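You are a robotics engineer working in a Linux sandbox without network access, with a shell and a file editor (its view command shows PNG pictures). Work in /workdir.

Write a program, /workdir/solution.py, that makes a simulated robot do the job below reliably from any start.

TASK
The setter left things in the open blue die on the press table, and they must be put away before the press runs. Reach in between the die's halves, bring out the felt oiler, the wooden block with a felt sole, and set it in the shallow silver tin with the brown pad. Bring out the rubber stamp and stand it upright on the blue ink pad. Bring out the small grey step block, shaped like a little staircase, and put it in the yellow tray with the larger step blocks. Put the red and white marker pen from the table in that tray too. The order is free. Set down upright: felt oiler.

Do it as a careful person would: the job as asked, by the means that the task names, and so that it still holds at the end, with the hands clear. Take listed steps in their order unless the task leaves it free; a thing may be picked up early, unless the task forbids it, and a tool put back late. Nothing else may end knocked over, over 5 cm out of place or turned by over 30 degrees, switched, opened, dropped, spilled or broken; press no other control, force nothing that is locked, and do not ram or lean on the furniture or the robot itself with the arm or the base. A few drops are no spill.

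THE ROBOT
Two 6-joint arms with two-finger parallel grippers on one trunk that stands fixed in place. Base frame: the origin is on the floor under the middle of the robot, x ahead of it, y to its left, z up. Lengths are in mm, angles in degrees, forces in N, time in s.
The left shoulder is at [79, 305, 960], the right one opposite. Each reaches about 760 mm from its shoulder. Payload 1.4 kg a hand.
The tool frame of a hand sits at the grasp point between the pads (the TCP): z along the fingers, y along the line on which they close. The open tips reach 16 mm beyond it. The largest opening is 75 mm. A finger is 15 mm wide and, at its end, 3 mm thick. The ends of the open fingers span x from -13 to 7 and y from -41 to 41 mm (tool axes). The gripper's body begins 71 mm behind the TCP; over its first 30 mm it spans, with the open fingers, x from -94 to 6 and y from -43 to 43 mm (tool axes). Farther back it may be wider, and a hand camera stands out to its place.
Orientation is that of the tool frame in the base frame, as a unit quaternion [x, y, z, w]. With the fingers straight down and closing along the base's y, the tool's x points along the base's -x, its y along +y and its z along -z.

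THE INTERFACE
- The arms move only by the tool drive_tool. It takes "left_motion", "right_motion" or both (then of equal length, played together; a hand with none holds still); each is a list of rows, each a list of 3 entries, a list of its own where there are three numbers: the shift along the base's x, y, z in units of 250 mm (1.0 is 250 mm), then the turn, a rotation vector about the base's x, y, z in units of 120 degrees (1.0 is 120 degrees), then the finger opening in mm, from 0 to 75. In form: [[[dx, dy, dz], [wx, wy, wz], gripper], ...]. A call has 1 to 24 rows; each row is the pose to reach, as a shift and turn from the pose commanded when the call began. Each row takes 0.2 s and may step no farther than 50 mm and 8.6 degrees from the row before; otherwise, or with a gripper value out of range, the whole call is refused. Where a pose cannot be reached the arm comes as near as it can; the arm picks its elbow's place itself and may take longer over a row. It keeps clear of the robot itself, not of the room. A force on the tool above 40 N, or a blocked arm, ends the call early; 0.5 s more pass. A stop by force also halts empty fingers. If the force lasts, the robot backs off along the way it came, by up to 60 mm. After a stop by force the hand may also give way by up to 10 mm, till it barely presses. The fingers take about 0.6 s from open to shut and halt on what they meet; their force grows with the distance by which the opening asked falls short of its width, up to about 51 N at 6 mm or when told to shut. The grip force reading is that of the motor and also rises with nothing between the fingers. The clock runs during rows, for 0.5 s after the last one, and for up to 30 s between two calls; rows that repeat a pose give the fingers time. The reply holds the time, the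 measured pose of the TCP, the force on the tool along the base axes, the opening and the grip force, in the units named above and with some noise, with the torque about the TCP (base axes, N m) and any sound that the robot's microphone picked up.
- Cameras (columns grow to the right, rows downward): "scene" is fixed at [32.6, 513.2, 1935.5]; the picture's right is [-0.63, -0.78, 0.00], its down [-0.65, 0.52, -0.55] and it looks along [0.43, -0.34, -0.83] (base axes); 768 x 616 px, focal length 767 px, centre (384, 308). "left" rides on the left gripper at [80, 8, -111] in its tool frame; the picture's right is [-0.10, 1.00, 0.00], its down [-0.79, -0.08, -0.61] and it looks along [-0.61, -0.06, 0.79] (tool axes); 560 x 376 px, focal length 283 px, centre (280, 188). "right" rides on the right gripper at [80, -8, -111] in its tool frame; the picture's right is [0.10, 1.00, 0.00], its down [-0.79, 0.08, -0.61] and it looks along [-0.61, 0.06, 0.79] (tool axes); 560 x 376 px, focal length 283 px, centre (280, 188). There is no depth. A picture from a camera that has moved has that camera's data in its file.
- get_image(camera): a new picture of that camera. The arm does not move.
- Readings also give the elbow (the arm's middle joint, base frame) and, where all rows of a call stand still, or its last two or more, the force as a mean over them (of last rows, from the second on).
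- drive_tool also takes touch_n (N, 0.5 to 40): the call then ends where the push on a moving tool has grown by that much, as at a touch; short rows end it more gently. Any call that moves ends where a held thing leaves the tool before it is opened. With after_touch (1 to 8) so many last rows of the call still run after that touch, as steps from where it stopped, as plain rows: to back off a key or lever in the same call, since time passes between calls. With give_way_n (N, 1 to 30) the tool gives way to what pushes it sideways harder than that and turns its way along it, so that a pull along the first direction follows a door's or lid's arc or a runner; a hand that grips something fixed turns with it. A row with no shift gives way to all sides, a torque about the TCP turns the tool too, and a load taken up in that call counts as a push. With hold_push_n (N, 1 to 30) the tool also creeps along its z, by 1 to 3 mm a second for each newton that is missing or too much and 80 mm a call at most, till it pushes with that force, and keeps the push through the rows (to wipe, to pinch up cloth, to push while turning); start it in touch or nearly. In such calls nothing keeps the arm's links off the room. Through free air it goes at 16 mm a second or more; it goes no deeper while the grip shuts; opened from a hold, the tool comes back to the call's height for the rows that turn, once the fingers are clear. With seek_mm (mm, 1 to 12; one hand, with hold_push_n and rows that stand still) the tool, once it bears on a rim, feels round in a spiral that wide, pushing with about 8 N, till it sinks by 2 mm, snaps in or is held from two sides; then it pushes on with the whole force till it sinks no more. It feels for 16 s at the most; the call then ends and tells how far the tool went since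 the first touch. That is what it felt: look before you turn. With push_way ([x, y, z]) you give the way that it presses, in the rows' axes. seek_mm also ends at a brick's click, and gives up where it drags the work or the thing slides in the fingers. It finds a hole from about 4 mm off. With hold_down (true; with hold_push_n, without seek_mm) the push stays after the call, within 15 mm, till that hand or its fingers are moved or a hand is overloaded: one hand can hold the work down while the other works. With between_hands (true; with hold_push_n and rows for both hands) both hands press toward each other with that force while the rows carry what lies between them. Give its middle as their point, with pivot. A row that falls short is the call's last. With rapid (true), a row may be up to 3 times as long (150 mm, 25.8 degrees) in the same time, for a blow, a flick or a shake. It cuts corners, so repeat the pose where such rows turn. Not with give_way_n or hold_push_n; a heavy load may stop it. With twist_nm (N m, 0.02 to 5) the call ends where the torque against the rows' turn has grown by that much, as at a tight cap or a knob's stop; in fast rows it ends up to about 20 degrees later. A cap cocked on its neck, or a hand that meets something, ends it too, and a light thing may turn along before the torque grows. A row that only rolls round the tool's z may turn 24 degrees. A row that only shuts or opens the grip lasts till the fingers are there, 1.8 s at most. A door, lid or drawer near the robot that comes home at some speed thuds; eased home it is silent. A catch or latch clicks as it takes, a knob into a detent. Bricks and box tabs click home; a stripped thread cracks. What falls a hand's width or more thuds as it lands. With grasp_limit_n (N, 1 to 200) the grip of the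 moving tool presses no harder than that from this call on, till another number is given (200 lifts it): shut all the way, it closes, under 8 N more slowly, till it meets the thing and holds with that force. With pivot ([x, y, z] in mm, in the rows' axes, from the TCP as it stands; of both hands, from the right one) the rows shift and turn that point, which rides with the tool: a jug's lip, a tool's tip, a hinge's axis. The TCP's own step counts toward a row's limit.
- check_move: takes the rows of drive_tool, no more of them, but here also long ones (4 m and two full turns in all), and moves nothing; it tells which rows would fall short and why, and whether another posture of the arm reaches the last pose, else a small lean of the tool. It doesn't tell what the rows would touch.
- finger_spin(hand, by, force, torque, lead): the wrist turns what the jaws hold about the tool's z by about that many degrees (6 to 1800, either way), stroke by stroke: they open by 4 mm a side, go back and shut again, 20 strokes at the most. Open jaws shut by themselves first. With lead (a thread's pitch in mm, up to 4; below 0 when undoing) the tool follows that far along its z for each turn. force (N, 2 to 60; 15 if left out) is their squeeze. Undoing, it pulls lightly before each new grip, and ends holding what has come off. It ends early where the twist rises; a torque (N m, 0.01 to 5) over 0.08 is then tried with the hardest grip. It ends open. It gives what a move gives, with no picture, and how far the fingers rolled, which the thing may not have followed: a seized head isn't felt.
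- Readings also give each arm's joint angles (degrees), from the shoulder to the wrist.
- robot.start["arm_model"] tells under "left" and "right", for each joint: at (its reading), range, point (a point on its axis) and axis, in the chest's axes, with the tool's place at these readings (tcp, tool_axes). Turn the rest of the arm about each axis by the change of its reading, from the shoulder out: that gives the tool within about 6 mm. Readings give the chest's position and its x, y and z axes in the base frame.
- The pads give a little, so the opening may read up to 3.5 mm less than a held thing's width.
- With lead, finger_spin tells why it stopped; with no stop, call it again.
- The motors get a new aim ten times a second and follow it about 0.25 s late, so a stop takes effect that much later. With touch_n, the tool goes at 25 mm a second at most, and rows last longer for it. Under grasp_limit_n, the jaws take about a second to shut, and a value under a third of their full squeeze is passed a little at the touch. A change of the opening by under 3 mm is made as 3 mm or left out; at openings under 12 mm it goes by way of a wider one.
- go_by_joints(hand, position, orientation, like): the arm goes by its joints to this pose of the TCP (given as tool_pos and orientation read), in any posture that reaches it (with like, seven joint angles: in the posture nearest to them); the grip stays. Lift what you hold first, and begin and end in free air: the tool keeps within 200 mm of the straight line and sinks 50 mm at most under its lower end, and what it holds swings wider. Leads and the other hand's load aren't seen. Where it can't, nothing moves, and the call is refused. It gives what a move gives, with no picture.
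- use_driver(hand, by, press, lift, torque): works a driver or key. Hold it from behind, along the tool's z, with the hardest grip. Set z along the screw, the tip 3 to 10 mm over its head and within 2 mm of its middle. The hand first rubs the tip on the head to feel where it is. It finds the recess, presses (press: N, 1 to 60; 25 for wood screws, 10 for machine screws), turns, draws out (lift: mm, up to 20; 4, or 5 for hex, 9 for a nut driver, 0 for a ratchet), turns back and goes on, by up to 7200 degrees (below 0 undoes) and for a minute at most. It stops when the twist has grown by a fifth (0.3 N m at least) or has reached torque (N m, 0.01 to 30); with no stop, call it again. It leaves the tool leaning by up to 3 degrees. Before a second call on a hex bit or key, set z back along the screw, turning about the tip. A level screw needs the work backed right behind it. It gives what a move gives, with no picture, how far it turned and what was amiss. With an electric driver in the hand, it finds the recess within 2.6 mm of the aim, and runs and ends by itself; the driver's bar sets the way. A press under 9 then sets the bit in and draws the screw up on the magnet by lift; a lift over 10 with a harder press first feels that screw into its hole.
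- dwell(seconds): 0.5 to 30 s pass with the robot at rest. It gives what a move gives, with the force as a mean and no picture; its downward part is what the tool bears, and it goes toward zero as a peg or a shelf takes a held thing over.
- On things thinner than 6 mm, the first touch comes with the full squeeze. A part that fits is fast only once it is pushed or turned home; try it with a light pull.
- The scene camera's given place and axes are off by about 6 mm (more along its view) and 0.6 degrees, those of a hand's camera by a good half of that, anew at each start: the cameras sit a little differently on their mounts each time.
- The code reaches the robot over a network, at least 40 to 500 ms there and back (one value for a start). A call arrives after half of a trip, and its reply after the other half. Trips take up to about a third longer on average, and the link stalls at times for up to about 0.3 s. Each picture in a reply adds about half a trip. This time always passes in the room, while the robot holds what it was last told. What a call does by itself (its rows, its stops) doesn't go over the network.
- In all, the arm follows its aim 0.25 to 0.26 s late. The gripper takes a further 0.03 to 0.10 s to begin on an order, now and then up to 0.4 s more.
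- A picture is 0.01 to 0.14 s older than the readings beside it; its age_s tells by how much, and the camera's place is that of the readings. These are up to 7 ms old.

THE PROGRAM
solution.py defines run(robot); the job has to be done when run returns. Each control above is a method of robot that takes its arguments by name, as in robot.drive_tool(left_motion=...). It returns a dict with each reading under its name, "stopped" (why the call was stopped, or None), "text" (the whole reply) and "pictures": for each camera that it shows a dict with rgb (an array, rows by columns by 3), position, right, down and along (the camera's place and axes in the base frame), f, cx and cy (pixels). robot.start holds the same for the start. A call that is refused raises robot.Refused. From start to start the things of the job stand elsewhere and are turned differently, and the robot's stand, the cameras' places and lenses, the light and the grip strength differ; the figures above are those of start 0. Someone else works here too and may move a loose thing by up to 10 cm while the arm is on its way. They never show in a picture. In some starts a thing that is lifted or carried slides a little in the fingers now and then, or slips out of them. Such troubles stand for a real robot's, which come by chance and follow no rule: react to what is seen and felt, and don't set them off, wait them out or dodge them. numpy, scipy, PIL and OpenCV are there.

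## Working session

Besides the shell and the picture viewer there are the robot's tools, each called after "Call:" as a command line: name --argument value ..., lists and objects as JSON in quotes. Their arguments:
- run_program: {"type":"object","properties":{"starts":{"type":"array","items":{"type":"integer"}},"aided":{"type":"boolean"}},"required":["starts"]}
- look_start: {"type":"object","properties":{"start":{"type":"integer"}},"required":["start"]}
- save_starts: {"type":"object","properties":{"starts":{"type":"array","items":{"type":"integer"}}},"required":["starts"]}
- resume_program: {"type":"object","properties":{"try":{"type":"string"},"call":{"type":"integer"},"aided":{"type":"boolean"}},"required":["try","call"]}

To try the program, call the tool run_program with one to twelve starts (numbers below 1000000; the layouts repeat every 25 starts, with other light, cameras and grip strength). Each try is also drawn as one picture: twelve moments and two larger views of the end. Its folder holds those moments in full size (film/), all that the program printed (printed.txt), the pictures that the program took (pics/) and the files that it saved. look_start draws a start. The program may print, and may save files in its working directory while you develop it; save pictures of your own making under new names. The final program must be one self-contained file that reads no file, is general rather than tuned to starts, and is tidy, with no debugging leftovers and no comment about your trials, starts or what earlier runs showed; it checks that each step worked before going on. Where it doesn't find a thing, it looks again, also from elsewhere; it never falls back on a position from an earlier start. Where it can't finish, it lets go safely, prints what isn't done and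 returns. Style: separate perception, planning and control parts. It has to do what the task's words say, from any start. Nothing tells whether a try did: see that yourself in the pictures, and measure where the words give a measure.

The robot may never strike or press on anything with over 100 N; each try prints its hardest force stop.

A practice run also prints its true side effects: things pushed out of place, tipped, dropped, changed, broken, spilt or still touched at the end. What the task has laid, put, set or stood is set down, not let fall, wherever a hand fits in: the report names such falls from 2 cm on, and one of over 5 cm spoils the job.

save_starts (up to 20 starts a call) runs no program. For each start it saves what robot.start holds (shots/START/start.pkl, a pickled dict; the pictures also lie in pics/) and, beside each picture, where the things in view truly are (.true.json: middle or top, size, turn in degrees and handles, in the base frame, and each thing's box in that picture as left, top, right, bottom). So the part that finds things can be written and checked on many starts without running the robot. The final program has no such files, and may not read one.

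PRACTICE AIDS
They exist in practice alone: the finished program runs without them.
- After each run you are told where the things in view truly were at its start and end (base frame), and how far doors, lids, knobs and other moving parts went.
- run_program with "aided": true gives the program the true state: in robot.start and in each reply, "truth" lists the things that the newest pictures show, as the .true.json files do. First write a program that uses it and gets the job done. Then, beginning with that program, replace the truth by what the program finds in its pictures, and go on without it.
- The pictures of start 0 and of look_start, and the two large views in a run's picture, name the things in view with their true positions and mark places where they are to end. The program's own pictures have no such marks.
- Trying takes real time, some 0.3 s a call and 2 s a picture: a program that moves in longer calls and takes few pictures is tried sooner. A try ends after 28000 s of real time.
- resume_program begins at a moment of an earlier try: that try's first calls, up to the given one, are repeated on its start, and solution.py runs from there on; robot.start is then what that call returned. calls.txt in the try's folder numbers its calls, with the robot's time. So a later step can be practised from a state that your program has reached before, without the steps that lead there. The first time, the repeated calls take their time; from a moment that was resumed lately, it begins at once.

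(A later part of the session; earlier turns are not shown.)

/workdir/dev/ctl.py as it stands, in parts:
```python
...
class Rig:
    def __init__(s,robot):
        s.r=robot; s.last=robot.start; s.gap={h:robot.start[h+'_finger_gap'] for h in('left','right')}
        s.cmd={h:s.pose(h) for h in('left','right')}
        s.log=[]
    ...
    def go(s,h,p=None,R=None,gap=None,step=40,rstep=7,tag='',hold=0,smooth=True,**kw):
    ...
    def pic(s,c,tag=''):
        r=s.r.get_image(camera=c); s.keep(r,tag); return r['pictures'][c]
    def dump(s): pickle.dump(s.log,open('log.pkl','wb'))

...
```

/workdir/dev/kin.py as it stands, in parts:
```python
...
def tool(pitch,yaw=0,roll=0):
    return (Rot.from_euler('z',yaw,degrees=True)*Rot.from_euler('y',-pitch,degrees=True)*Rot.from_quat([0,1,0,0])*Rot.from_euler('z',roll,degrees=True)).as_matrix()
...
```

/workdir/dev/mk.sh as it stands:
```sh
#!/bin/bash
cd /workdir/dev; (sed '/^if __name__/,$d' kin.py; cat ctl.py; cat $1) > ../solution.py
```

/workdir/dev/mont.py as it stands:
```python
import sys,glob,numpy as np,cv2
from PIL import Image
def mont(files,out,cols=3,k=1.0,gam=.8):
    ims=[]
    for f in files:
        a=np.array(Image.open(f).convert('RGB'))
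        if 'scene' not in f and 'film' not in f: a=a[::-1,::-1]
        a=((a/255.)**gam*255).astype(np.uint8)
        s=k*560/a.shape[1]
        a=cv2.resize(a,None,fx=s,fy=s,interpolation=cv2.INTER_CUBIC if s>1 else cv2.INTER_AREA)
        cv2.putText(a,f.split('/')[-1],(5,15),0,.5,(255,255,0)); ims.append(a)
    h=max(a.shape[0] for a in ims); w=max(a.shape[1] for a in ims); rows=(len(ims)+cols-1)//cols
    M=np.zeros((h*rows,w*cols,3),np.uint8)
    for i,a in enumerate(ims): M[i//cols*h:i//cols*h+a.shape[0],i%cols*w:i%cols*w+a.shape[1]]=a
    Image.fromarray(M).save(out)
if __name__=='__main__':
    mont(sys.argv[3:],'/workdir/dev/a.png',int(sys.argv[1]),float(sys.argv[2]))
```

```bash
cd /workdir/runs; cat $(ls -d 0*_start0 | tail -1)/printed.txt
```

```text
up left t 1.8 cmd [ 290.  379. 1020.] err [-1.1  0.8 -2.5] [ 0.2  0.6 -0.1] F [-4.1, -2.5, -3.2] gap 75.0 0.1 q [-16.1, 3.6, 0.0, 92.5, 84.5, 90.3, -16.2] None 
b left t 5.0 cmd [ 520.  380. 1170.] err [-3.6  0.3 -0.5] [0.2 0.5 0.4] F [-4.2, -0.8, -3.5] gap 75.0 0.0 q [-12.9, 12.7, 0.0, 60.6, 52.7, 80.0, -7.5] None 
     6.2 read-cmd [-3.6  0.3 -0.4] [0.2 0.5 0.4] obj-read [220.6  -0.3 -36.6] 0 -90.0 F [-4.3, -1.0, -2.9]
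     7.2 read-cmd [-3.6  0.3 -0.4] [0.2 0.4 0.4] obj-read [220.6  -0.3 -36.6] 0 -90.0 F [-4.0, -0.9, -3.3]
     8.3 read-cmd [-3.5  0.3 -0.3] [0.2 0.4 0.4] obj-read [220.5  -0.3 -36.7] 0 -90.0 F [-4.6, -1.7, -3.7]
     9.4 read-cmd [-3.5  0.3 -0.3] [0.2 0.4 0.4] obj-read [220.5  -0.3 -36.7] 0 -90.0 F [-3.8, 0.3, -2.4]
c left t 11.6 cmd [ 620.  380. 1170.] err [-3.   0.2  6. ] [ 0.3 -0.1  0.2] F [-2.0, 0.2, 0.5] gap 75.0 0.1 q [-11.2, 13.8, 0.0, 81.6, 2.5, 79.2, -1.8] None 
     12.9 read-cmd [-3.   0.2  5.7] [ 0.3 -0.1  0.2] obj-read [120.   -0.2 -42.7] 0 -90.0 F [-0.9, 0.4, -0.2]
     14.0 read-cmd [-2.9  0.2  5.7] [ 0.3 -0.1  0.2] obj-read [119.9  -0.2 -42.7] 0 -90.0 F [-1.2, 0.2, 1.0]
     15.1 read-cmd [-2.9  0.2  5.6] [ 0.3 -0.1  0.2] obj-read [119.9  -0.2 -42.6] 0 -90.0 F [-1.1, 0.3, -0.3]
     16.2 read-cmd [-2.9  0.1  5.5] [ 0.2 -0.1  0.3] obj-read [119.9  -0.1 -42.5] 0 -90.0 F [-1.3, 0.4, -0.1]
d left t 18.5 cmd [ 680.  380. 1170.] err [-2.1 -0.1  6.2] [ 0.3 -0.8 -0.2] F [3.6, 1.2, 1.7] gap 75.0 0.1 q [-9.9, 28.7, 0.0, 61.7, 7.0, 79.9, -1.6] None 
     19.7 read-cmd [-2.  -0.2  5.8] [ 0.3 -0.7 -0.2] obj-read [ 59.    0.2 -42.8] 0 -90.0 F [-2.4, 0.6, -0.9]
     20.8 read-cmd [-2.  -0.2  5.8] [ 0.3 -0.7 -0.2] obj-read [ 59.    0.2 -42.8] 0 -90.0 F [-2.7, 0.3, -0.9]
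     21.9 read-cmd [-1.9 -0.3  5.8] [ 0.3 -0.7 -0.2] obj-read [ 58.9   0.3 -42.8] 0 -90.0 F [-2.3, 0.0, -0.7]
     23.0 read-cmd [-1.9 -0.3  5.7] [ 0.3 -0.7 -0.3] obj-read [ 58.9   0.3 -42.7] 0 -90.0 F [-2.7, 0.2, -0.9]
e left t 25.4 cmd [ 725.  380. 1160.] err [-3.1  1.5  6.6] [ 0.4 -0.8 -0.3] F [-9.2, -1.5, -5.2] gap 75.0 0.0 q [-9.2, 42.5, 0.0, 41.3, 13.4, 80.7, -1.6] None 
     26.7 read-cmd [-3.2  1.4  6.7] [ 0.4 -0.8 -0.3] obj-read [ 15.2  -1.4 -33.7] 0 -90.0 F [-9.0, -0.5, -4.4]
     27.8 read-cmd [-3.1  1.4  6.8] [ 0.4 -0.8 -0.3] obj-read [ 15.1  -1.4 -33.8] 0 -90.0 F [-7.7, -1.5, -3.8]
     28.9 read-cmd [-3.1  1.3  6.8] [ 0.4 -0.9 -0.3] obj-read [ 15.1  -1.3 -33.8] 0 -90.0 F [-8.4, -1.7, -3.9]
     30.0 read-cmd [-3.1  1.3  6.8] [ 0.4 -0.9 -0.3] obj-read [ 15.1  -1.3 -33.8] 0 -90.0 F [-8.0, -0.9, -3.6]
shut left t 32.6 cmd [ 725.  380. 1160.] err [-1.3  1.   6.8] [ 0.4 -1.2  0.1] F [-0.1, 0.8, 0.7] gap 59.4 25.0 q [-9.1, 42.9, 0.0, 41.0, 13.0, 81.1, -1.5] None 
     33.9 read-cmd [-1.3  1.   6.8] [ 0.4 -1.2  0.1] obj-read [ 15.3   0.  -33.8] 1 -90.0 F [-1.2, 0.2, 1.0]
     35.0 read-cmd [-1.3  1.   6.8] [ 0.4 -1.2  0.1] obj-read [ 15.3   0.  -33.8] 1 -90.0 F [-0.5, -0.9, 0.1]
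['left hand out of reach, approached as far as the arm can: row 6 (row 6: the arm is stretched; short by 7.0 mm and 0.0 degrees)']
m left t 36.8 cmd [ 720.  380. 1200.] err [-3.4  0.2  3.8] [ 0.6 -1.8  0. ] F [-8.5, -0.5, -4.0] gap 59.4 25.3 q [-9.1, 48.6, 0.0, 21.8, 25.8, 81.1, -1.5] None 
     37.9 read-cmd [  1.2   0.3 -12.1] [-0.3  1.7  0. ] obj-read [  9.2  -1.5 -37.7] 1 -90.0 F [-6.1, -1.4, -4.0]
     39.0 read-cmd [  1.2   0.2 -12. ] [-0.3  1.7  0. ] obj-read [  9.2  -1.4 -37.8] 1 -90.0 F [-6.2, -0.4, -3.3]
     40.1 read-cmd [  1.2   0.2 -12. ] [-0.3  1.7  0. ] obj-read [  9.2  -1.4 -37.8] 1 -90.0 F [-6.5, -1.0, -2.1]
['left hand out of reach, approached as far as the arm can: row 2 (row 2: the arm is stretched; short by 6.0 mm and 0.0 degrees)']
m left t 41.1 cmd [ 720.  380. 1210.] err [ -2.7  -0.3 -15.2] [-0.3  1.5  0. ] F [-3.9, -0.3, -0.9] gap 59.4 25.2 q [-9.1, 50.0, 0.0, 19.8, 28.0, 81.1, -1.5] None 
     42.2 read-cmd [0.  0.  0.1] [0. 0. 0.] obj-read [  7.7  -0.7 -38.9] 0 -90.0 F [-4.0, 0.9, -2.2]
     43.3 read-cmd [0.  0.  0.1] [0. 0. 0.] obj-read [  7.7  -0.7 -38.9] 0 -90.0 F [-4.1, -0.9, -1.3]
     44.4 read-cmd [0.  0.  0.1] [0. 0. 0.] obj-read [  7.7  -0.7 -38.9] 0 -90.0 F [-4.1, -1.3, -1.7]
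['left hand out of reach, approached as far as the arm can: row 2 (row 2: the arm is stretched; short by 4.0 mm and 0.0 degrees)']
m left t 45.4 cmd [ 720.  380. 1200.] err [-2.6  0.3 -8.1] [-0.1  0.6  0.1] F [0.0, 0.3, 0.3] gap 59.4 25.0 q [-9.1, 51.7, 0.0, 16.5, 30.3, 81.1, -1.5] None 
     46.5 read-cmd [ 0.1  0.  -0.1] [-0.1  0.2 -0.1] obj-read [  6.5  -1.3 -39.8] 1 -90.0 F [0.3, -0.5, 0.1]
     47.6 read-cmd [ 0.1  0.  -0.2] [-0.   0.2 -0.2] obj-read [  6.5  -1.3 -40.7] 1 -90.0 F [1.5, 0.4, 0.6]
     48.7 read-cmd [ 0.1  0.  -0.3] [-0.1  0.2 -0.1] obj-read [  6.5  -1.3 -40.6] 1 -90.0 F [0.2, -0.4, 0.4]
m left t 49.8 cmd [ 720.  380. 1190.] err [  4.8   0.5 -25.2] [-0.5  2.8 -0.1] F [1.3, -0.3, -3.4] gap 59.4 25.1 q [-9.0, 55.2, 0.0, 13.9, 32.2, 81.1, -1.5] None 
     50.9 read-cmd [  4.4   0.8 -15.7] [-0.2  1.4 -0.1] obj-read [  7.6  -0.8 -40.3] 2 -90.0 F [2.0, 0.3, -2.5]
     51.9 read-cmd [  4.4   0.8 -15.7] [-0.2  1.4 -0.1] obj-read [  7.6  -0.8 -40.3] 2 -90.0 F [0.9, -0.7, -2.2]
     53.0 read-cmd [  4.3   0.8 -15.7] [-0.2  1.4 -0.1] obj-read [  7.7  -0.8 -40.3] 2 -90.0 F [1.5, 1.0, -2.1]
m left t 54.5 cmd [ 700.  380. 1190.] err [ 3.4 -0.7 -1.1] [-0.1  0.2 -0.1] F [6.4, 0.6, 5.6] gap 59.4 24.6 q [-9.2, 39.9, 0.0, 39.1, 19.6, 81.0, -1.5] None 
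     55.6 read-cmd [ 3.7 -1.  -7. ] [-0.2  1.   0. ] obj-read [ 14.3  -1.  -35. ] 2 -90.0 F [8.3, 1.7, 4.4]
     56.7 read-cmd [ 3.7 -1.  -7.1] [-0.2  1.   0. ] obj-read [ 14.3  -1.  -34.9] 2 -90.0 F [8.6, 1.2, 5.5]
     57.8 read-cmd [ 3.7 -1.  -7.1] [-0.2  1.   0. ] obj-read [ 14.3  -1.  -34.9] 2 -90.0 F [8.7, 1.8, 4.2]
m left t 58.8 cmd [ 710.  380. 1190.] err [-0.3 -0.8  1.9] [ 0.1 -0.4 -0.1] F [-12.9, -2.5, -7.1] gap 59.4 24.7 q [-9.1, 42.9, 0.0, 33.6, 21.5, 81.1, -1.5] None 
     59.9 read-cmd [-0.4 -0.8  2.4] [ 0.1 -0.4 -0.1] obj-read [ 14.4  -0.2 -34.4] 1 -90.0 F [-11.8, -0.9, -8.1]
     61.0 read-cmd [-0.4 -0.7  2.3] [ 0.1 -0.4 -0.1] obj-read [ 14.4  -0.3 -34.3] 1 -90.0 F [-11.0, -2.1, -7.5]
     62.1 read-cmd [-0.3 -0.7  2.4] [ 0.1 -0.4 -0.1] obj-read [ 14.3  -0.3 -34.4] 0 -90.0 F [-11.0, -2.4, -7.2]
m left t 63.1 cmd [ 720.  380. 1190.] err [ 1.9  0.1 -7.4] [-0.2  0.5 -0.1] F [-4.5, -1.2, -1.8] gap 59.4 24.9 q [-9.0, 52.2, 0.0, 17.6, 29.1, 81.1, -1.5] None 
     64.2 read-cmd [ 2.2  0.1 -9.3] [-0.2  1.  -0.1] obj-read [  6.8  -0.1 -40.7] 2 -90.0 F [1.4, 0.7, -0.3]
     65.5 read-cmd [ 2.2  0.1 -9.4] [-0.2  1.  -0.1] obj-read [  6.8  -0.1 -40.6] 2 -90.0 F [2.6, 0.8, -0.3]
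     66.7 read-cmd [ 2.2  0.1 -9.4] [-0.2  1.  -0.1] obj-read [  6.8  -0.1 -40.6] 2 -90.0 F [1.3, 1.0, -0.4]
m left t 67.7 cmd [ 720.  370. 1190.] err [  3.1   0.  -22.8] [-0.5  3.2 -0.4] F [2.3, 0.6, -2.9] gap 59.4 25.7 q [-8.0, 54.8, 0.0, 13.5, 33.3, 81.9, -1.4] None 
     68.8 read-cmd [  5.8   0.5 -16.1] [-0.2  1.4 -0.5] obj-read [  8.2   0.5 -39.9] 2 -91.0 F [1.9, 0.7, -2.9]
     69.9 read-cmd [  5.8   0.4 -16.1] [-0.2  1.4 -0.5] obj-read [  8.2   0.6 -39.9] 2 -91.0 F [1.2, 0.5, -3.3]
     71.0 read-cmd [  5.8   0.4 -16.1] [-0.2  1.4 -0.5] obj-read [  8.2   0.6 -39.9] 2 -91.0 F [1.6, 0.5, -3.6]
m left t 72.0 cmd [ 720.  380. 1190.] err [  5.3  -2.6 -16. ] [-0.3  1.4 -0.2] F [1.6, -0.9, -2.2] gap 59.4 24.9 q [-8.7, 54.8, 0.0, 13.7, 31.3, 81.4, -1.4] None 
     73.1 read-cmd [  5.2  -2.5 -15.9] [-0.3  1.4 -0.1] obj-read [  8.8  -2.5 -40.1] 2 -90.0 F [0.9, -0.4, -2.2]
     74.2 read-cmd [  5.2  -2.4 -15.9] [-0.3  1.4 -0.1] obj-read [  8.8  -2.6 -39.1] 2 -90.0 F [2.2, -0.3, -2.3]
     75.3 read-cmd [  5.1  -2.4 -15.8] [-0.3  1.4 -0.1] obj-read [  8.9  -2.6 -39.2] 2 -90.0 F [1.4, -0.3, -2.0]
m left t 76.4 cmd [ 720.  385. 1190.] err [  5.3  -1.8 -16.2] [-0.2  1.2  0.1] F [1.6, -0.7, -1.8] gap 59.4 24.7 q [-9.2, 54.9, 0.0, 13.6, 31.1, 81.1, -1.4] None 
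     77.5 read-cmd [  5.2  -1.7 -16.1] [-0.2  1.2  0.1] obj-read [  8.8  -3.3 -39.9] 2 -90.0 F [2.1, 0.0, -2.1]
     78.6 read-cmd [  5.2  -1.7 -16.1] [-0.2  1.2  0.1] obj-read [  8.8  -3.3 -39.9] 2 -90.0 F [1.8, 0.0, -2.0]
     79.7 read-cmd [  5.1  -1.6 -16. ] [-0.2  1.2  0.1] obj-read [  8.9  -2.4 -40. ] 2 -90.0 F [0.8, 0.2, -2.3]
m left t 82.9 cmd [ 650.  380. 1190.] err [  5.4  -1.1 -10. ] [-0.4  1.1  0.1] F [6.0, 0.0, 2.6] gap 59.4 24.7 q [-10.1, 24.1, 0.0, 65.4, 10.0, 80.3, -1.4] None 
     84.0 read-cmd [  5.4  -1.1 -10. ] [-0.4  1.2  0.1] obj-read [ 14.6  -1.9 -34. ] 2 -90.0 F [6.7, 0.9, 3.8]
     85.1 read-cmd [  5.4  -1.  -10. ] [-0.4  1.2  0.1] obj-read [ 14.6  -2.  -34. ] 2 -90.0 F [5.7, 0.1, 3.4]
     86.2 read-cmd [  5.5  -1.1 -10.4] [-0.3  1.1  0.2] obj-read [ 15.5  -1.9 -33.6] 2 -90.0 F [7.2, 0.8, 3.0]
m left t 87.6 cmd [ 650.  380. 1170.] err [ 4.1 -0.8 -4.9] [-0.2  0.2  0.1] F [5.3, 0.2, 2.1] gap 59.4 25.1 q [-10.2, 22.5, 0.0, 72.1, 4.0, 80.1, -1.5] None 
     88.7 read-cmd [ 4.1 -0.8 -5. ] [-0.2  0.2  0.1] obj-read [ 15.9  -1.2 -33. ] 1 -90.0 F [6.0, 0.9, 2.2]
     89.8 read-cmd [ 4.1 -0.8 -5. ] [-0.2  0.2  0.1] obj-read [ 15.9  -1.2 -33. ] 1 -90.0 F [5.5, 1.3, 2.0]
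     90.9 read-cmd [ 4.  -0.8 -5. ] [-0.2  0.2  0.1] obj-read [ 16.   -1.2 -33. ] 1 -90.0 F [5.6, 0.5, 2.9]
m left t 92.3 cmd [ 650.  380. 1190.] err [ 0.4 -1.3 -0.2] [-0.1 -0.4  0.1] F [-5.1, -1.2, -4.0] gap 59.4 24.6 q [-10.2, 22.5, 0.0, 67.0, 8.5, 80.1, -1.5] None 
     93.4 read-cmd [ 0.4 -1.3  0. ] [-0.1 -0.4  0.1] obj-read [ 15.6  -1.7 -33. ] 1 -90.0 F [-4.0, -0.8, -3.4]
     94.5 read-cmd [ 0.4 -1.2  0. ] [-0.1 -0.4  0.1] obj-read [ 15.6  -1.8 -32. ] 1 -90.0 F [-5.1, -0.3, -3.5]
     95.6 read-cmd [ 0.4 -1.2  0.1] [-0.1 -0.4  0.1] obj-read [ 15.6  -1.8 -32.1] 1 -90.0 F [-5.0, -0.8, -4.0]
m left t 97.9 cmd [ 600.  380. 1190.] err [ 4.7 -0.5 -9.6] [-0.5  1.1  0.3] F [5.9, -0.4, 0.9] gap 59.4 24.6 q [-11.6, 11.9, 0.0, 81.7, 6.0, 78.9, -1.5] None 
     99.0 read-cmd [ 4.6 -0.5 -9.4] [-0.5  1.1  0.2] obj-read [ 15.4  -1.5 -32.6] 2 -90.0 F [3.8, 0.7, 1.9]
     100.1 read-cmd [ 4.6 -0.4 -9.4] [-0.5  1.1  0.2] obj-read [ 15.4  -1.6 -32.6] 2 -90.0 F [4.1, 0.9, 1.9]
     101.2 read-cmd [ 4.6 -0.4 -9.4] [-0.5  1.1  0.2] obj-read [ 15.4  -1.6 -32.6] 2 -90.0 F [4.6, 0.6, 2.0]
m left t 103.4 cmd [ 650.  380. 1190.] err [-0.8 -0.6  1.1] [-0.2 -0.6 -0.3] F [-11.3, -1.4, -7.0] gap 59.4 24.9 q [-10.5, 22.3, 0.0, 67.1, 8.4, 79.4, -1.5] None 
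     104.5 read-cmd [-0.8 -0.8  1.4] [-0.2 -0.7 -0.3] obj-read [ 15.8   0.8 -32.4] 1 -90.0 F [-4.7, 0.5, -4.1]
     105.6 read-cmd [-0.8 -0.8  1.4] [-0.2 -0.7 -0.3] obj-read [ 15.8   0.8 -32.4] 1 -90.0 F [-5.8, -1.1, -3.5]
     106.7 read-cmd [-0.8 -0.8  1.5] [-0.2 -0.7 -0.3] obj-read [ 15.8   0.8 -32.5] 0 -90.0 F [-6.0, -1.3, -3.3]
m left t 108.7 cmd [ 550.  380. 1190.] err [ 5.1 -0.9 -6.3] [-0.6  1.   0. ] F [3.3, 0.3, 1.1] gap 59.4 24.4 q [-13.1, 1.1, 0.0, 93.1, 5.1, 77.3, -1.6] None 
     109.8 read-cmd [ 5.2 -0.8 -6.4] [-0.6  1.   0.2] obj-read [ 14.8  -2.2 -32.6] 2 -90.0 F [3.7, -0.4, 1.8]
     110.9 read-cmd [ 5.1 -0.8 -6.4] [-0.6  0.9  0.2] obj-read [ 14.9  -2.2 -32.6] 2 -90.0 F [3.7, 0.5, 1.6]
     112.0 read-cmd [ 5.1 -0.8 -6.5] [-0.6  0.9  0.2] obj-read [ 14.9  -2.2 -32.5] 2 -90.0 F [3.1, 0.0, 1.6]
m left t 114.6 cmd [ 450.  450. 1060.] err [ 2.8 -1.6 -3.2] [-1.   0.3  0.2] F [3.7, 1.5, 0.4] gap 59.4 24.6 q [-32.3, -11.8, 0.0, 134.1, -22.1, 58.4, -4.6] None 
     115.7 read-cmd [ 2.8 -1.6 -3.3] [-1.   0.3  0.2] obj-read [ 17.2  -3.4 -29.7] 3 -90.0 F [2.7, 0.9, 0.4]
     116.8 read-cmd [ 2.8 -1.6 -3.3] [-1.   0.3  0.2] obj-read [ 17.2  -3.4 -29.7] 3 -90.0 F [2.0, 1.1, 1.9]
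     117.9 read-cmd [ 2.7 -1.6 -3.4] [-1.   0.3  0.2] obj-read [ 17.3  -3.4 -30.6] 3 -90.0 F [2.9, 2.4, 0.3]
m left t 118.9 cmd [ 450.  450. 1070.] err [ 0.8 -2.1 -9.9] [-1.1  0.6  0.2] F [-0.1, -0.3, -3.9] gap 59.4 24.9 q [-32.4, -12.5, 0.0, 133.6, -20.6, 58.3, -4.6] None 
     120.0 read-cmd [ 1.4 -1.9 -8.2] [-1.   0.5  0.2] obj-read [ 16.6  -3.1 -29.8] 3 -90.0 F [0.8, -0.4, -3.9]
     121.2 read-cmd [ 1.4 -1.9 -8.1] [-1.   0.3  0.1] obj-read [ 16.6  -3.1 -29.9] 3 -90.0 F [0.7, -0.2, -3.1]
     122.2 read-cmd [ 1.4 -1.8 -7.9] [-1.   0.3  0.2] obj-read [ 16.6  -3.2 -30.1] 3 -90.0 F [0.7, -0.6, -3.0]
m left t 123.3 cmd [ 450.  450. 1050.] err [ 0.1 -2.1  3.5] [-0.4 -0.4  0.3] F [-0.6, -0.5, 3.7] gap 59.4 25.1 q [-32.4, -12.2, 0.0, 136.0, -24.5, 58.2, -4.6] None 
     124.4 read-cmd [ 0.  -2.1  3.5] [-0.5 -0.4  0.2] obj-read [ 18.   -2.9 -29.5] 2 -90.0 F [0.0, 0.4, 1.4]
     125.5 read-cmd [ 0.  -2.1  3.3] [-0.4 -0.4  0.3] obj-read [ 18.   -2.9 -29.3] 2 -90.0 F [-0.3, -0.8, 2.0]
     126.6 read-cmd [ 0.  -2.1  3.2] [-0.5 -0.4  0.2] obj-read [ 18.   -2.9 -29.2] 2 -90.0 F [-0.2, -0.6, 0.9]
m left t 127.8 cmd [ 400.  450. 1050.] err [4.1 0.6 1.7] [-0.3 -0.4  0. ] F [3.7, 1.7, 0.1] gap 59.4 24.3 q [-39.0, -21.1, 0.0, 142.4, -21.4, 51.7, -6.0] None 
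     128.9 read-cmd [4.1 0.7 1.7] [-0.3 -0.4  0.2] obj-read [ 17.9  -3.7 -29.7] 3 -90.0 F [2.9, 1.5, 0.4]
     130.0 read-cmd [4.1 0.7 1.6] [-0.3 -0.4  0.2] obj-read [ 17.9  -3.7 -29.6] 3 -90.0 F [3.0, 1.5, 1.4]
     131.1 read-cmd [4.  0.7 1.5] [-0.3 -0.4  0.2] obj-read [ 18.   -3.7 -29.5] 3 -90.0 F [3.2, 0.9, 0.5]
m left t 135.5 cmd [ 400.  100. 1100.] err [ 0.7 -0.1 -2.2] [ 0.5 -0.2 -0.4] F [-2.3, 5.3, -2.7] gap 59.4 25.0 q [47.7, -15.8, 0.0, 127.5, -10.0, 136.9, 7.8] None 
     136.6 read-cmd [ 0.7 -0.1 -2.1] [ 0.5 -0.2 -0.4] obj-read [ 18.3   4.1 -28.9] 4 -91.0 F [-1.4, 3.3, -2.3]
     137.7 read-cmd [ 0.7 -0.2 -2.1] [ 0.5 -0.2 -0.4] obj-read [ 18.3   4.2 -28.9] 4 -91.0 F [-1.2, 3.0, -1.9]
     138.8 read-cmd [ 0.7 -0.2 -2. ] [ 0.5 -0.4 -0.4] obj-read [ 18.3   4.2 -29. ] 4 -91.0 F [-1.0, 2.7, -2.2]
m left t 141.7 cmd [ 400.  300. 1100.] err [ 3.1 -1.7  1.7] [-0.2 -0.5  0.1] F [1.4, -2.0, -0.8] gap 59.4 24.6 q [0.7, -37.6, 0.0, 139.3, -4.0, 90.9, 0.2] None 
     142.8 read-cmd [ 3.1 -1.7  1.7] [-0.3 -0.4  0. ] obj-read [ 15.9  -1.3 -30.7] 0 -90.0 F [1.8, -0.9, -0.1]
     143.9 read-cmd [ 3.  -1.7  1.6] [-0.2 -0.5  0.1] obj-read [ 16.   -1.3 -30.6] 0 -90.0 F [1.9, -1.1, 0.2]
     145.0 read-cmd [ 3.  -1.6  1.6] [-0.2 -0.5  0.1] obj-read [ 16.   -1.4 -30.6] 0 -90.0 F [1.6, -1.9, 0.1]
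m left t 149.2 cmd [ 650.  100. 1190.] err [0.5 1.  2.4] [ 0.3 -0.7 -0.3] F [-6.2, 4.2, -4.3] gap 59.4 24.6 q [24.7, 33.4, 0.0, 49.9, 15.0, 114.2, 3.0] None 
     150.3 read-cmd [0.5 1.  2.5] [ 0.3 -0.7 -0.5] obj-read [ 16.5   3.  -33.5] 3 -91.0 F [-6.8, 3.9, -4.4]
     151.4 read-cmd [0.5 1.  2.5] [ 0.3 -0.7 -0.5] obj-read [ 16.5   3.  -32.5] 3 -91.0 F [-6.0, 2.9, -4.3]
     152.5 read-cmd [0.5 0.9 2.6] [ 0.3 -0.7 -0.5] obj-read [ 16.5   3.1 -32.6] 3 -91.0 F [-6.0, 3.2, -4.5]
m left t 153.6 cmd [ 680.  100. 1190.] err [-0.4 -1.3  9. ] [-0.2 -1.6 -0.2] F [-10.9, 5.0, -5.7] gap 59.4 24.1 q [23.7, 46.8, 0.0, 25.9, 24.6, 113.6, 2.9] None 
     154.7 read-cmd [-0.2 -1.2  4.5] [ 0.2 -1.  -0. ] obj-read [ 13.2   1.2 -35.5] 3 -91.0 F [-7.4, 3.2, -4.8]
     155.8 read-cmd [-0.2 -1.1  4.6] [ 0.2 -1.  -0. ] obj-read [ 13.2   1.1 -35.6] 3 -91.0 F [-8.0, 3.1, -5.3]
     156.9 read-cmd [-0.2 -1.1  4.6] [ 0.1 -1.  -0.1] obj-read [ 13.2   1.1 -35.6] 3 -91.0 F [-7.8, 2.5, -5.6]
```

```bash
cd /workdir/dev; cat > e4.py <<'E'
def run(robot):
    g=Rig(robot)
    def look(h,p,R,tag,cams=None,step=35):
        g.go(h,p,R,tag=tag,step=step,hold=2)
        for c in cams or [h]: g.pic(c,tag)
    g.go('left',[290,379,1020],tool(0),tag='up')
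    g.go('right',[290,-297,1020],tool(0),tag='up')
    look('left',[440,450,1000],tool(10),'tin')
    look('left',[440,450,950],tool(0),'tin')
    look('left',[390,275,1000],tool(0),'pad')
    look('left',[390,275,950],tool(0,20),'pad')
    look('left',[450,300,1050],tool(20),'via')
    look('left',[450,80,1040],tool(10,-20),'tray')
    look('left',[500,80,1020],tool(10,-80),'tray')
    look('left',[540,400,1000],tool(20),'pen')
    look('left',[450,300,1150],tool(50),'die')
    look('left',[560,280,1200],tool(58),'die')
    look('left',[600,170,1190],tool(62),'die')
    look('left',[660,170,1180],tool(72),'die')
    look('left',[660,280,1190],tool(72),'die')
    look('left',[560,450,1190],tool(60,-25),'die')
    look('left',[560,100,1190],tool(62,25),'die')
    look('left',[500,250,1150],tool(90),'hand')
    g.go('right',[350,-200,1100],tool(40,40),tag='via')
    look('right',[400,30,1170],tool(55,88),'hand',['right','scene'])
    look('left',[400,250,1000],tool(0),'hand',['right','scene'])
    look('left',[400,250,1000],tool(0,80),'hand',['right','scene'])
    g.dump()
E
./mk.sh e4.py
```

```text
(no output)
```

Call:
run_program --starts '[25]' --aided true

```text
start 25: the program crashed; ended at 0 s after 1 calls; force stops 0; side effects: none; picture: runs/007_start25/film.png
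truly, at the start (base frame, mm): felt oiler middle [737.0, 380.0, 1133.0], turned -90.0 degrees; rubber stamp middle [740.0, 280.0, 1149.0], turned -90.0 degrees; ink pad top [387.0, 274.0, 914.0], turned -69.0 degrees; small step block middle [740.0, 170.0, 1127.0], turned -90.0 degrees; parts tray middle [450.0, 50.0, 937.0], turned -90.0 degrees; marker pen middle [578.0, 415.0, 909.0], turned -79.0 degrees; ink pad middle [421.0, 287.0, 908.0], turned -69.0 degrees; oil pad tin middle [440.0, 450.0, 908.0], turned -90.0 degrees; large step block middle [400.0, 87.0, 924.0], turned -95.0 degrees; large step block middle [400.0, 12.0, 924.0], turned -91.0 degrees; large step block middle [480.0, 87.0, 924.0], turned -81.0 degrees; large step block middle [480.0, 12.0, 924.0], turned -83.0 degrees; spanner middle [670.0, -530.0, 904.0], turned -82.0 degrees; clamp nut middle [662.0, 622.0, 946.0], turned -90.0 degrees
truly, at the end (base frame, mm): felt oiler middle [737.0, 380.0, 1133.0], turned -90.0 degrees; rubber stamp middle [740.0, 280.0, 1149.0], turned -90.0 degrees; ink pad top [387.0, 274.0, 914.0], turned -69.0 degrees; small step block middle [740.0, 170.0, 1127.0], turned -90.0 degrees; parts tray middle [450.0, 50.0, 937.0], turned -90.0 degrees; marker pen middle [578.0, 415.0, 909.0], turned -79.0 degrees; ink pad middle [421.0, 287.0, 908.0], turned -69.0 degrees; oil pad tin middle [440.0, 450.0, 908.0], turned -90.0 degrees; large step block middle [400.0, 87.0, 924.0], turned -95.0 degrees; large step block middle [400.0, 12.0, 924.0], turned -91.0 degrees; large step block middle [480.0, 87.0, 924.0], turned -81.0 degrees; large step block middle [480.0, 12.0, 924.0], turned -83.0 degrees; spanner middle [670.0, -530.0, 904.0], turned -82.0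 degrees; clamp nut middle [662.0, 622.0, 946.0], turned -90.0 degrees
Traceback (most recent call last):
  File "solution.py", line 79, in run
    g.go('left',[290,379,1020],tool(0),tag='up')
    ~~~~^^^^^^^^^^^^^^^^^^^^^^^^^^^^^^^^^^^^^^^^
  File "solution.py", line 56, in go
    r=s.keep(s.r.drive_tool(**{h+'_motion':rows},**kw),tag); i+=m
             ~~~~~~~~~~~~~~^^^^^^^^^^^^^^^^^^^^^^^^^^^
Refused: 75.1 is not a number from 0 to 75
```

```bash
cd /workdir/dev; R=$(ls -d ../runs/0*_start25 | tail -1); echo $R; python3 mont.py 4 0.9 $(ls $R/pics/*.png | grep -v 000_ | grep -v scene)
```

```text
../runs/007_start25Traceback (most recent call last):
  File "/workdir/dev/mont.py", line 17, in <module>
    mont(sys.argv[3:],'/workdir/dev/a.png',int(sys.argv[1]),float(sys.argv[2]))
    ~~~~^^^^^^^^^^^^^^^^^^^^^^^^^^^^^^^^^^^^^^^^^^^^^^^^^^^^^^^^^^^^^^^^^^^^^^^
  File "/workdir/dev/mont.py", line 12, in mont
    h=max(a.shape[0] for a in ims); w=max(a.shape[1] for a in ims); rows=(len(ims)+cols-1)//cols
ValueError: max() iterable argument is empty
```

View /workdir/dev/a.png

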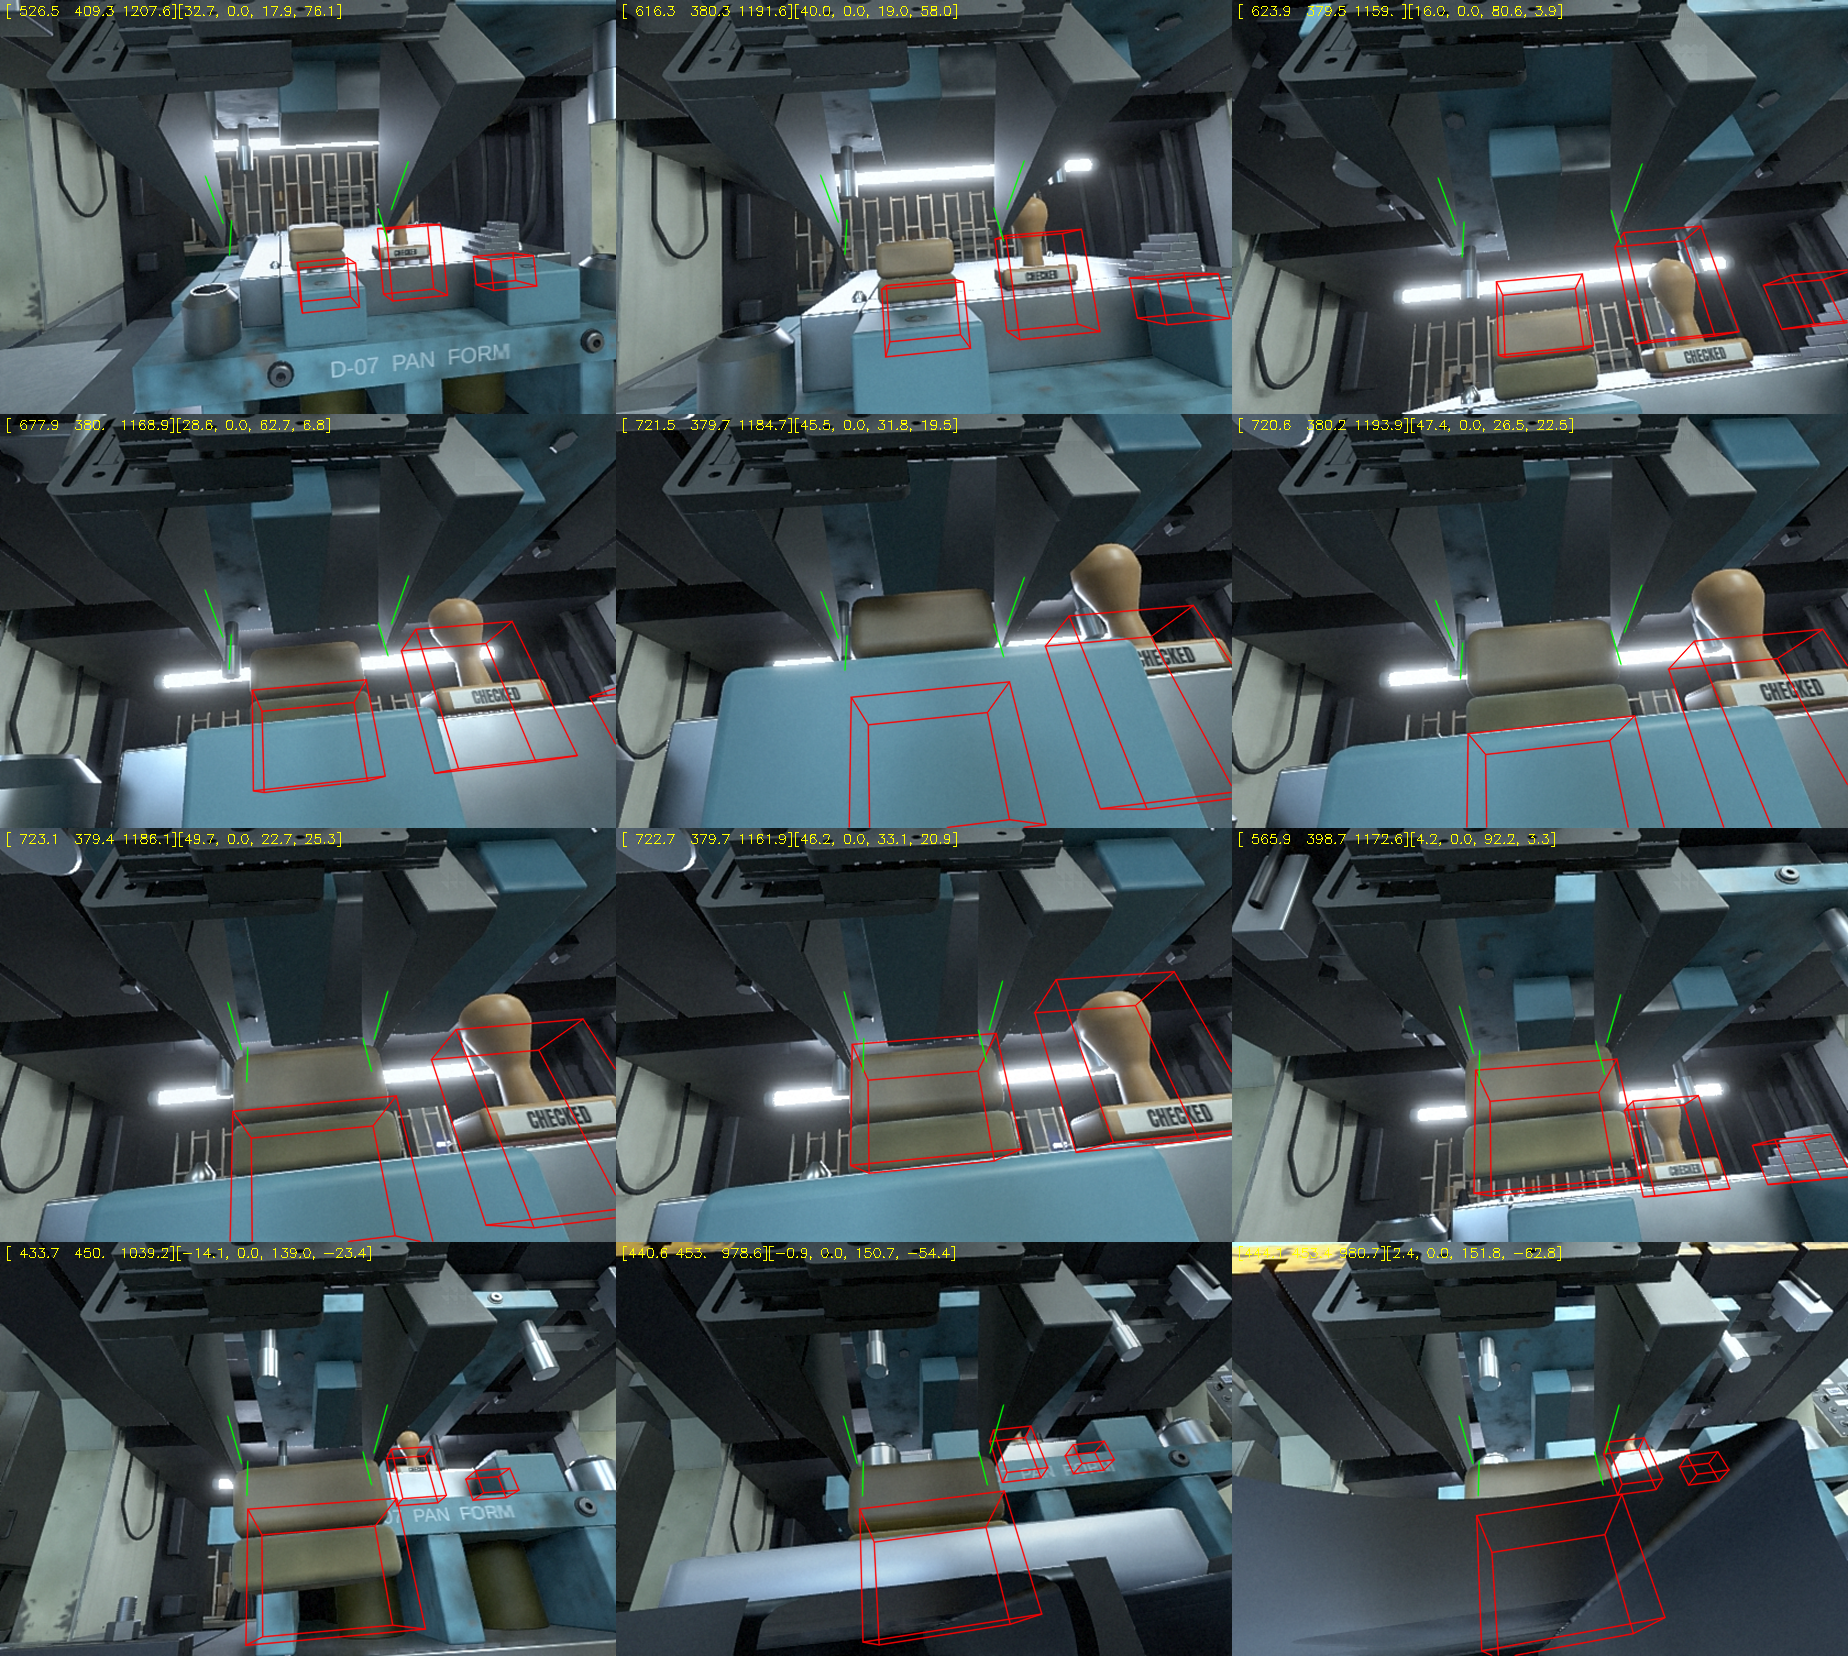

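```bash
cd /workdir/dev; sed -i "s/s.gap={h:robot.start\[h+'_finger_gap'\]/s.gap={h:min(75,robot.start[h+'_finger_gap'])/" ctl.py; ./mk.sh e4.py; rm a.png
```

```text
(no output)
```

Call:
run_program --starts '[25]' --aided true

```text
start 25: the program ran to its end; ended at 66 s after 44 calls; force stops 0; side effects: none; picture: runs/008_start25/film.png
truly, at the start (base frame, mm): felt oiler middle [737.0, 380.0, 1133.0], turned -90.0 degrees; rubber stamp middle [740.0, 280.0, 1149.0], turned -90.0 degrees; ink pad top [387.0, 274.0, 914.0], turned -69.0 degrees; small step block middle [740.0, 170.0, 1127.0], turned -90.0 degrees; parts tray middle [450.0, 50.0, 937.0], turned -90.0 degrees; marker pen middle [578.0, 415.0, 909.0], turned -79.0 degrees; ink pad middle [421.0, 287.0, 908.0], turned -69.0 degrees; oil pad tin middle [440.0, 450.0, 908.0], turned -90.0 degrees; large step block middle [400.0, 87.0, 924.0], turned -95.0 degrees; large step block middle [400.0, 12.0, 924.0], turned -91.0 degrees; large step block middle [480.0, 87.0, 924.0], turned -81.0 degrees; large step block middle [480.0, 12.0, 924.0], turned -83.0 degrees; spanner middle [670.0, -530.0, 904.0], turned -82.0 degrees; clamp nut middle [662.0, 622.0, 946.0], turned -90.0 degrees
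truly, at the end (base frame, mm): felt oiler middle [737.0, 380.0, 1133.0], turned -90.0 degrees; oil tin top [440.0, 450.0, 904.0], turned -90.0 degrees; rubber stamp middle [740.0, 280.0, 1149.0], turned -90.0 degrees; small step block middle [740.0, 170.0, 1127.0], turned -90.0 degrees; parts tray middle [450.0, 50.0, 937.0], turned -90.0 degrees; marker pen middle [578.0, 415.0, 909.0], turned -79.0 degrees; ink pad middle [421.0, 287.0, 908.0], turned -69.0 degrees; large step block middle [400.0, 87.0, 924.0], turned -95.0 degrees; large step block middle [480.0, 87.0, 924.0], turned -81.0 degrees; oil pad tin middle [440.0, 450.0, 908.0], turned -90.0 degrees; large step block middle [400.0, 12.0, 924.0], turned -91.0 degrees; large step block middle [480.0, 12.0, 924.0], turned -83.0 degrees
truly, parts that move: die lifter pad slides from 0 (shut) to 52 (open) mm: -0 at the start, -0 to -0 on the way, -0 at the end
.1 -1.2] F [4.5, 0.9, 4.5] gap 75.1 0.1 q [-0.7, -1.3, 0.0, 76.6, 57.8, 88.7, -1.2] None 
die left t 31.3 cmd [ 560.  280. 1200.] err [-11.9   3.6  -2. ] [ 0.3  2.7 -1. ] F [1.1, 0.5, 2.4] gap 75.1 0.0 q [2.3, 24.8, 0.0, 36.2, 63.8, 91.2, 0.6] None 
["left hand out of reach, approached as far as the arm can: row 6 (row 6: the arm can't take that pose from this posture; short by 9.0 mm and 0.0 degrees)"]
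die left t 33.6 cmd [ 600.  170. 1190.] err [-15.4   9.2 -12.8] [ 0.5  4.7 -1.3] F [1.0, 1.4, -0.1] gap 75.1 0.0 q [16.2, 40.5, 0.0, 16.4, 66.7, 102.8, 7.8] None 
die left t 35.8 cmd [ 660.  170. 1180.] err [-0.7 -0.4  6.6] [-0.6 -1.2  0.3] F [1.6, -1.7, 1.9] gap 75.1 0.1 q [16.0, 39.4, 0.0, 31.9, 36.2, 105.2, 5.4] None 
die left t 38.2 cmd [ 660.  280. 1190.] err [ 1.5  0.2 -0.9] [-0.4 -0.4  1.1] F [4.8, -0.7, 2.7] gap 75.1 0.0 q [2.7, 33.8, 0.0, 40.5, 33.4, 93.4, 1.5] None 
["left hand out of reach, approached as far as the arm can: row 6 (row 6: the arm can't take that pose from this posture; short by 5.0 mm and 1.0 degrees)"]
die left t 40.5 cmd [ 560.  450. 1190.] err [ 25.7 -45.8  15.5] [-1.2 -5.7  7.9] F [-3.7, -1.1, -3.0] gap 75.1 0.0 q [-19.6, 38.5, 0.0, 18.5, 62.2, 57.5, -17.8] None 
["left hand out of reach, approached as far as the arm can: row 11 (row 11: the arm can't take that pose from this posture; short by 21.0 mm and 3.0 degrees)"]
die left t 43.8 cmd [ 560.  100. 1190.] err [ 3.3 52.2 -3.5] [-1.2 -0.6 -8.6] F [-1.5, 1.3, -1.9] gap 75.1 0.0 q [25.4, 37.6, 0.0, 21.8, 65.6, 125.6, 23.7] None 
hand left t 46.8 cmd [ 500.  250. 1150.] err [ 2.9  0.1 -6. ] [0.  0.8 0.8] F [3.0, -1.8, 1.7] gap 75.1 0.0 q [10.6, -13.7, 0.0, 123.1, -18.3, 101.3, 0.2] None 
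via right t 50.5 cmd [ 350. -200. 1100.] err [ 0.6 -2.3 -0.8] [-0.1  0.5 -0.5] F [3.9, -0.7, 3.6] gap 75.1 0.1 q [12.3, -12.1, 0.0, 93.3, 62.6, 72.9, -21.5] None 
["right hand out of reach, approached as far as the arm can: row 12 (row 12: the arm can't take that pose from this posture; short by 5.0 mm and 1.0 degrees)"]
hand right t 53.7 cmd [ 400.   30. 1170.] err [-1.7 -6.3 -0.8] [-0.4  0.1 -1.3] F [-0.1, 0.1, 0.3] gap 75.1 0.0 q [32.7, 37.3, 0.0, 18.3, 84.9, 48.7, -38.6] None 
hand left t 59.7 cmd [ 400.  250. 1000.] err [ 0.6  1.2 -1.6] [ 0.9 -0.3 -0.2] F [-4.8, 0.8, -2.2] gap 75.1 0.1 q [7.7, 26.7, 0.0, 67.2, 86.0, 90.9, 7.4] None 
hand left t 65.1 cmd [ 400.  250. 1000.] err [ 2.1  0.4 -5.7] [ 0.   1.2 -0.7] F [4.8, 0.3, 1.9] gap 75.1 0.0 q [1.0, 18.7, 0.0, 79.6, 83.0, 90.0, 80.3] None
```

```bash
cd /workdir/dev; R=$(ls -d ../runs/0*_start25 | tail -1); echo $R; python3 mont.py 4 0.9 $(ls $R/pics/*.png | grep -v 000_ | grep -v scene)
```

```text
../runs/008_start25
```

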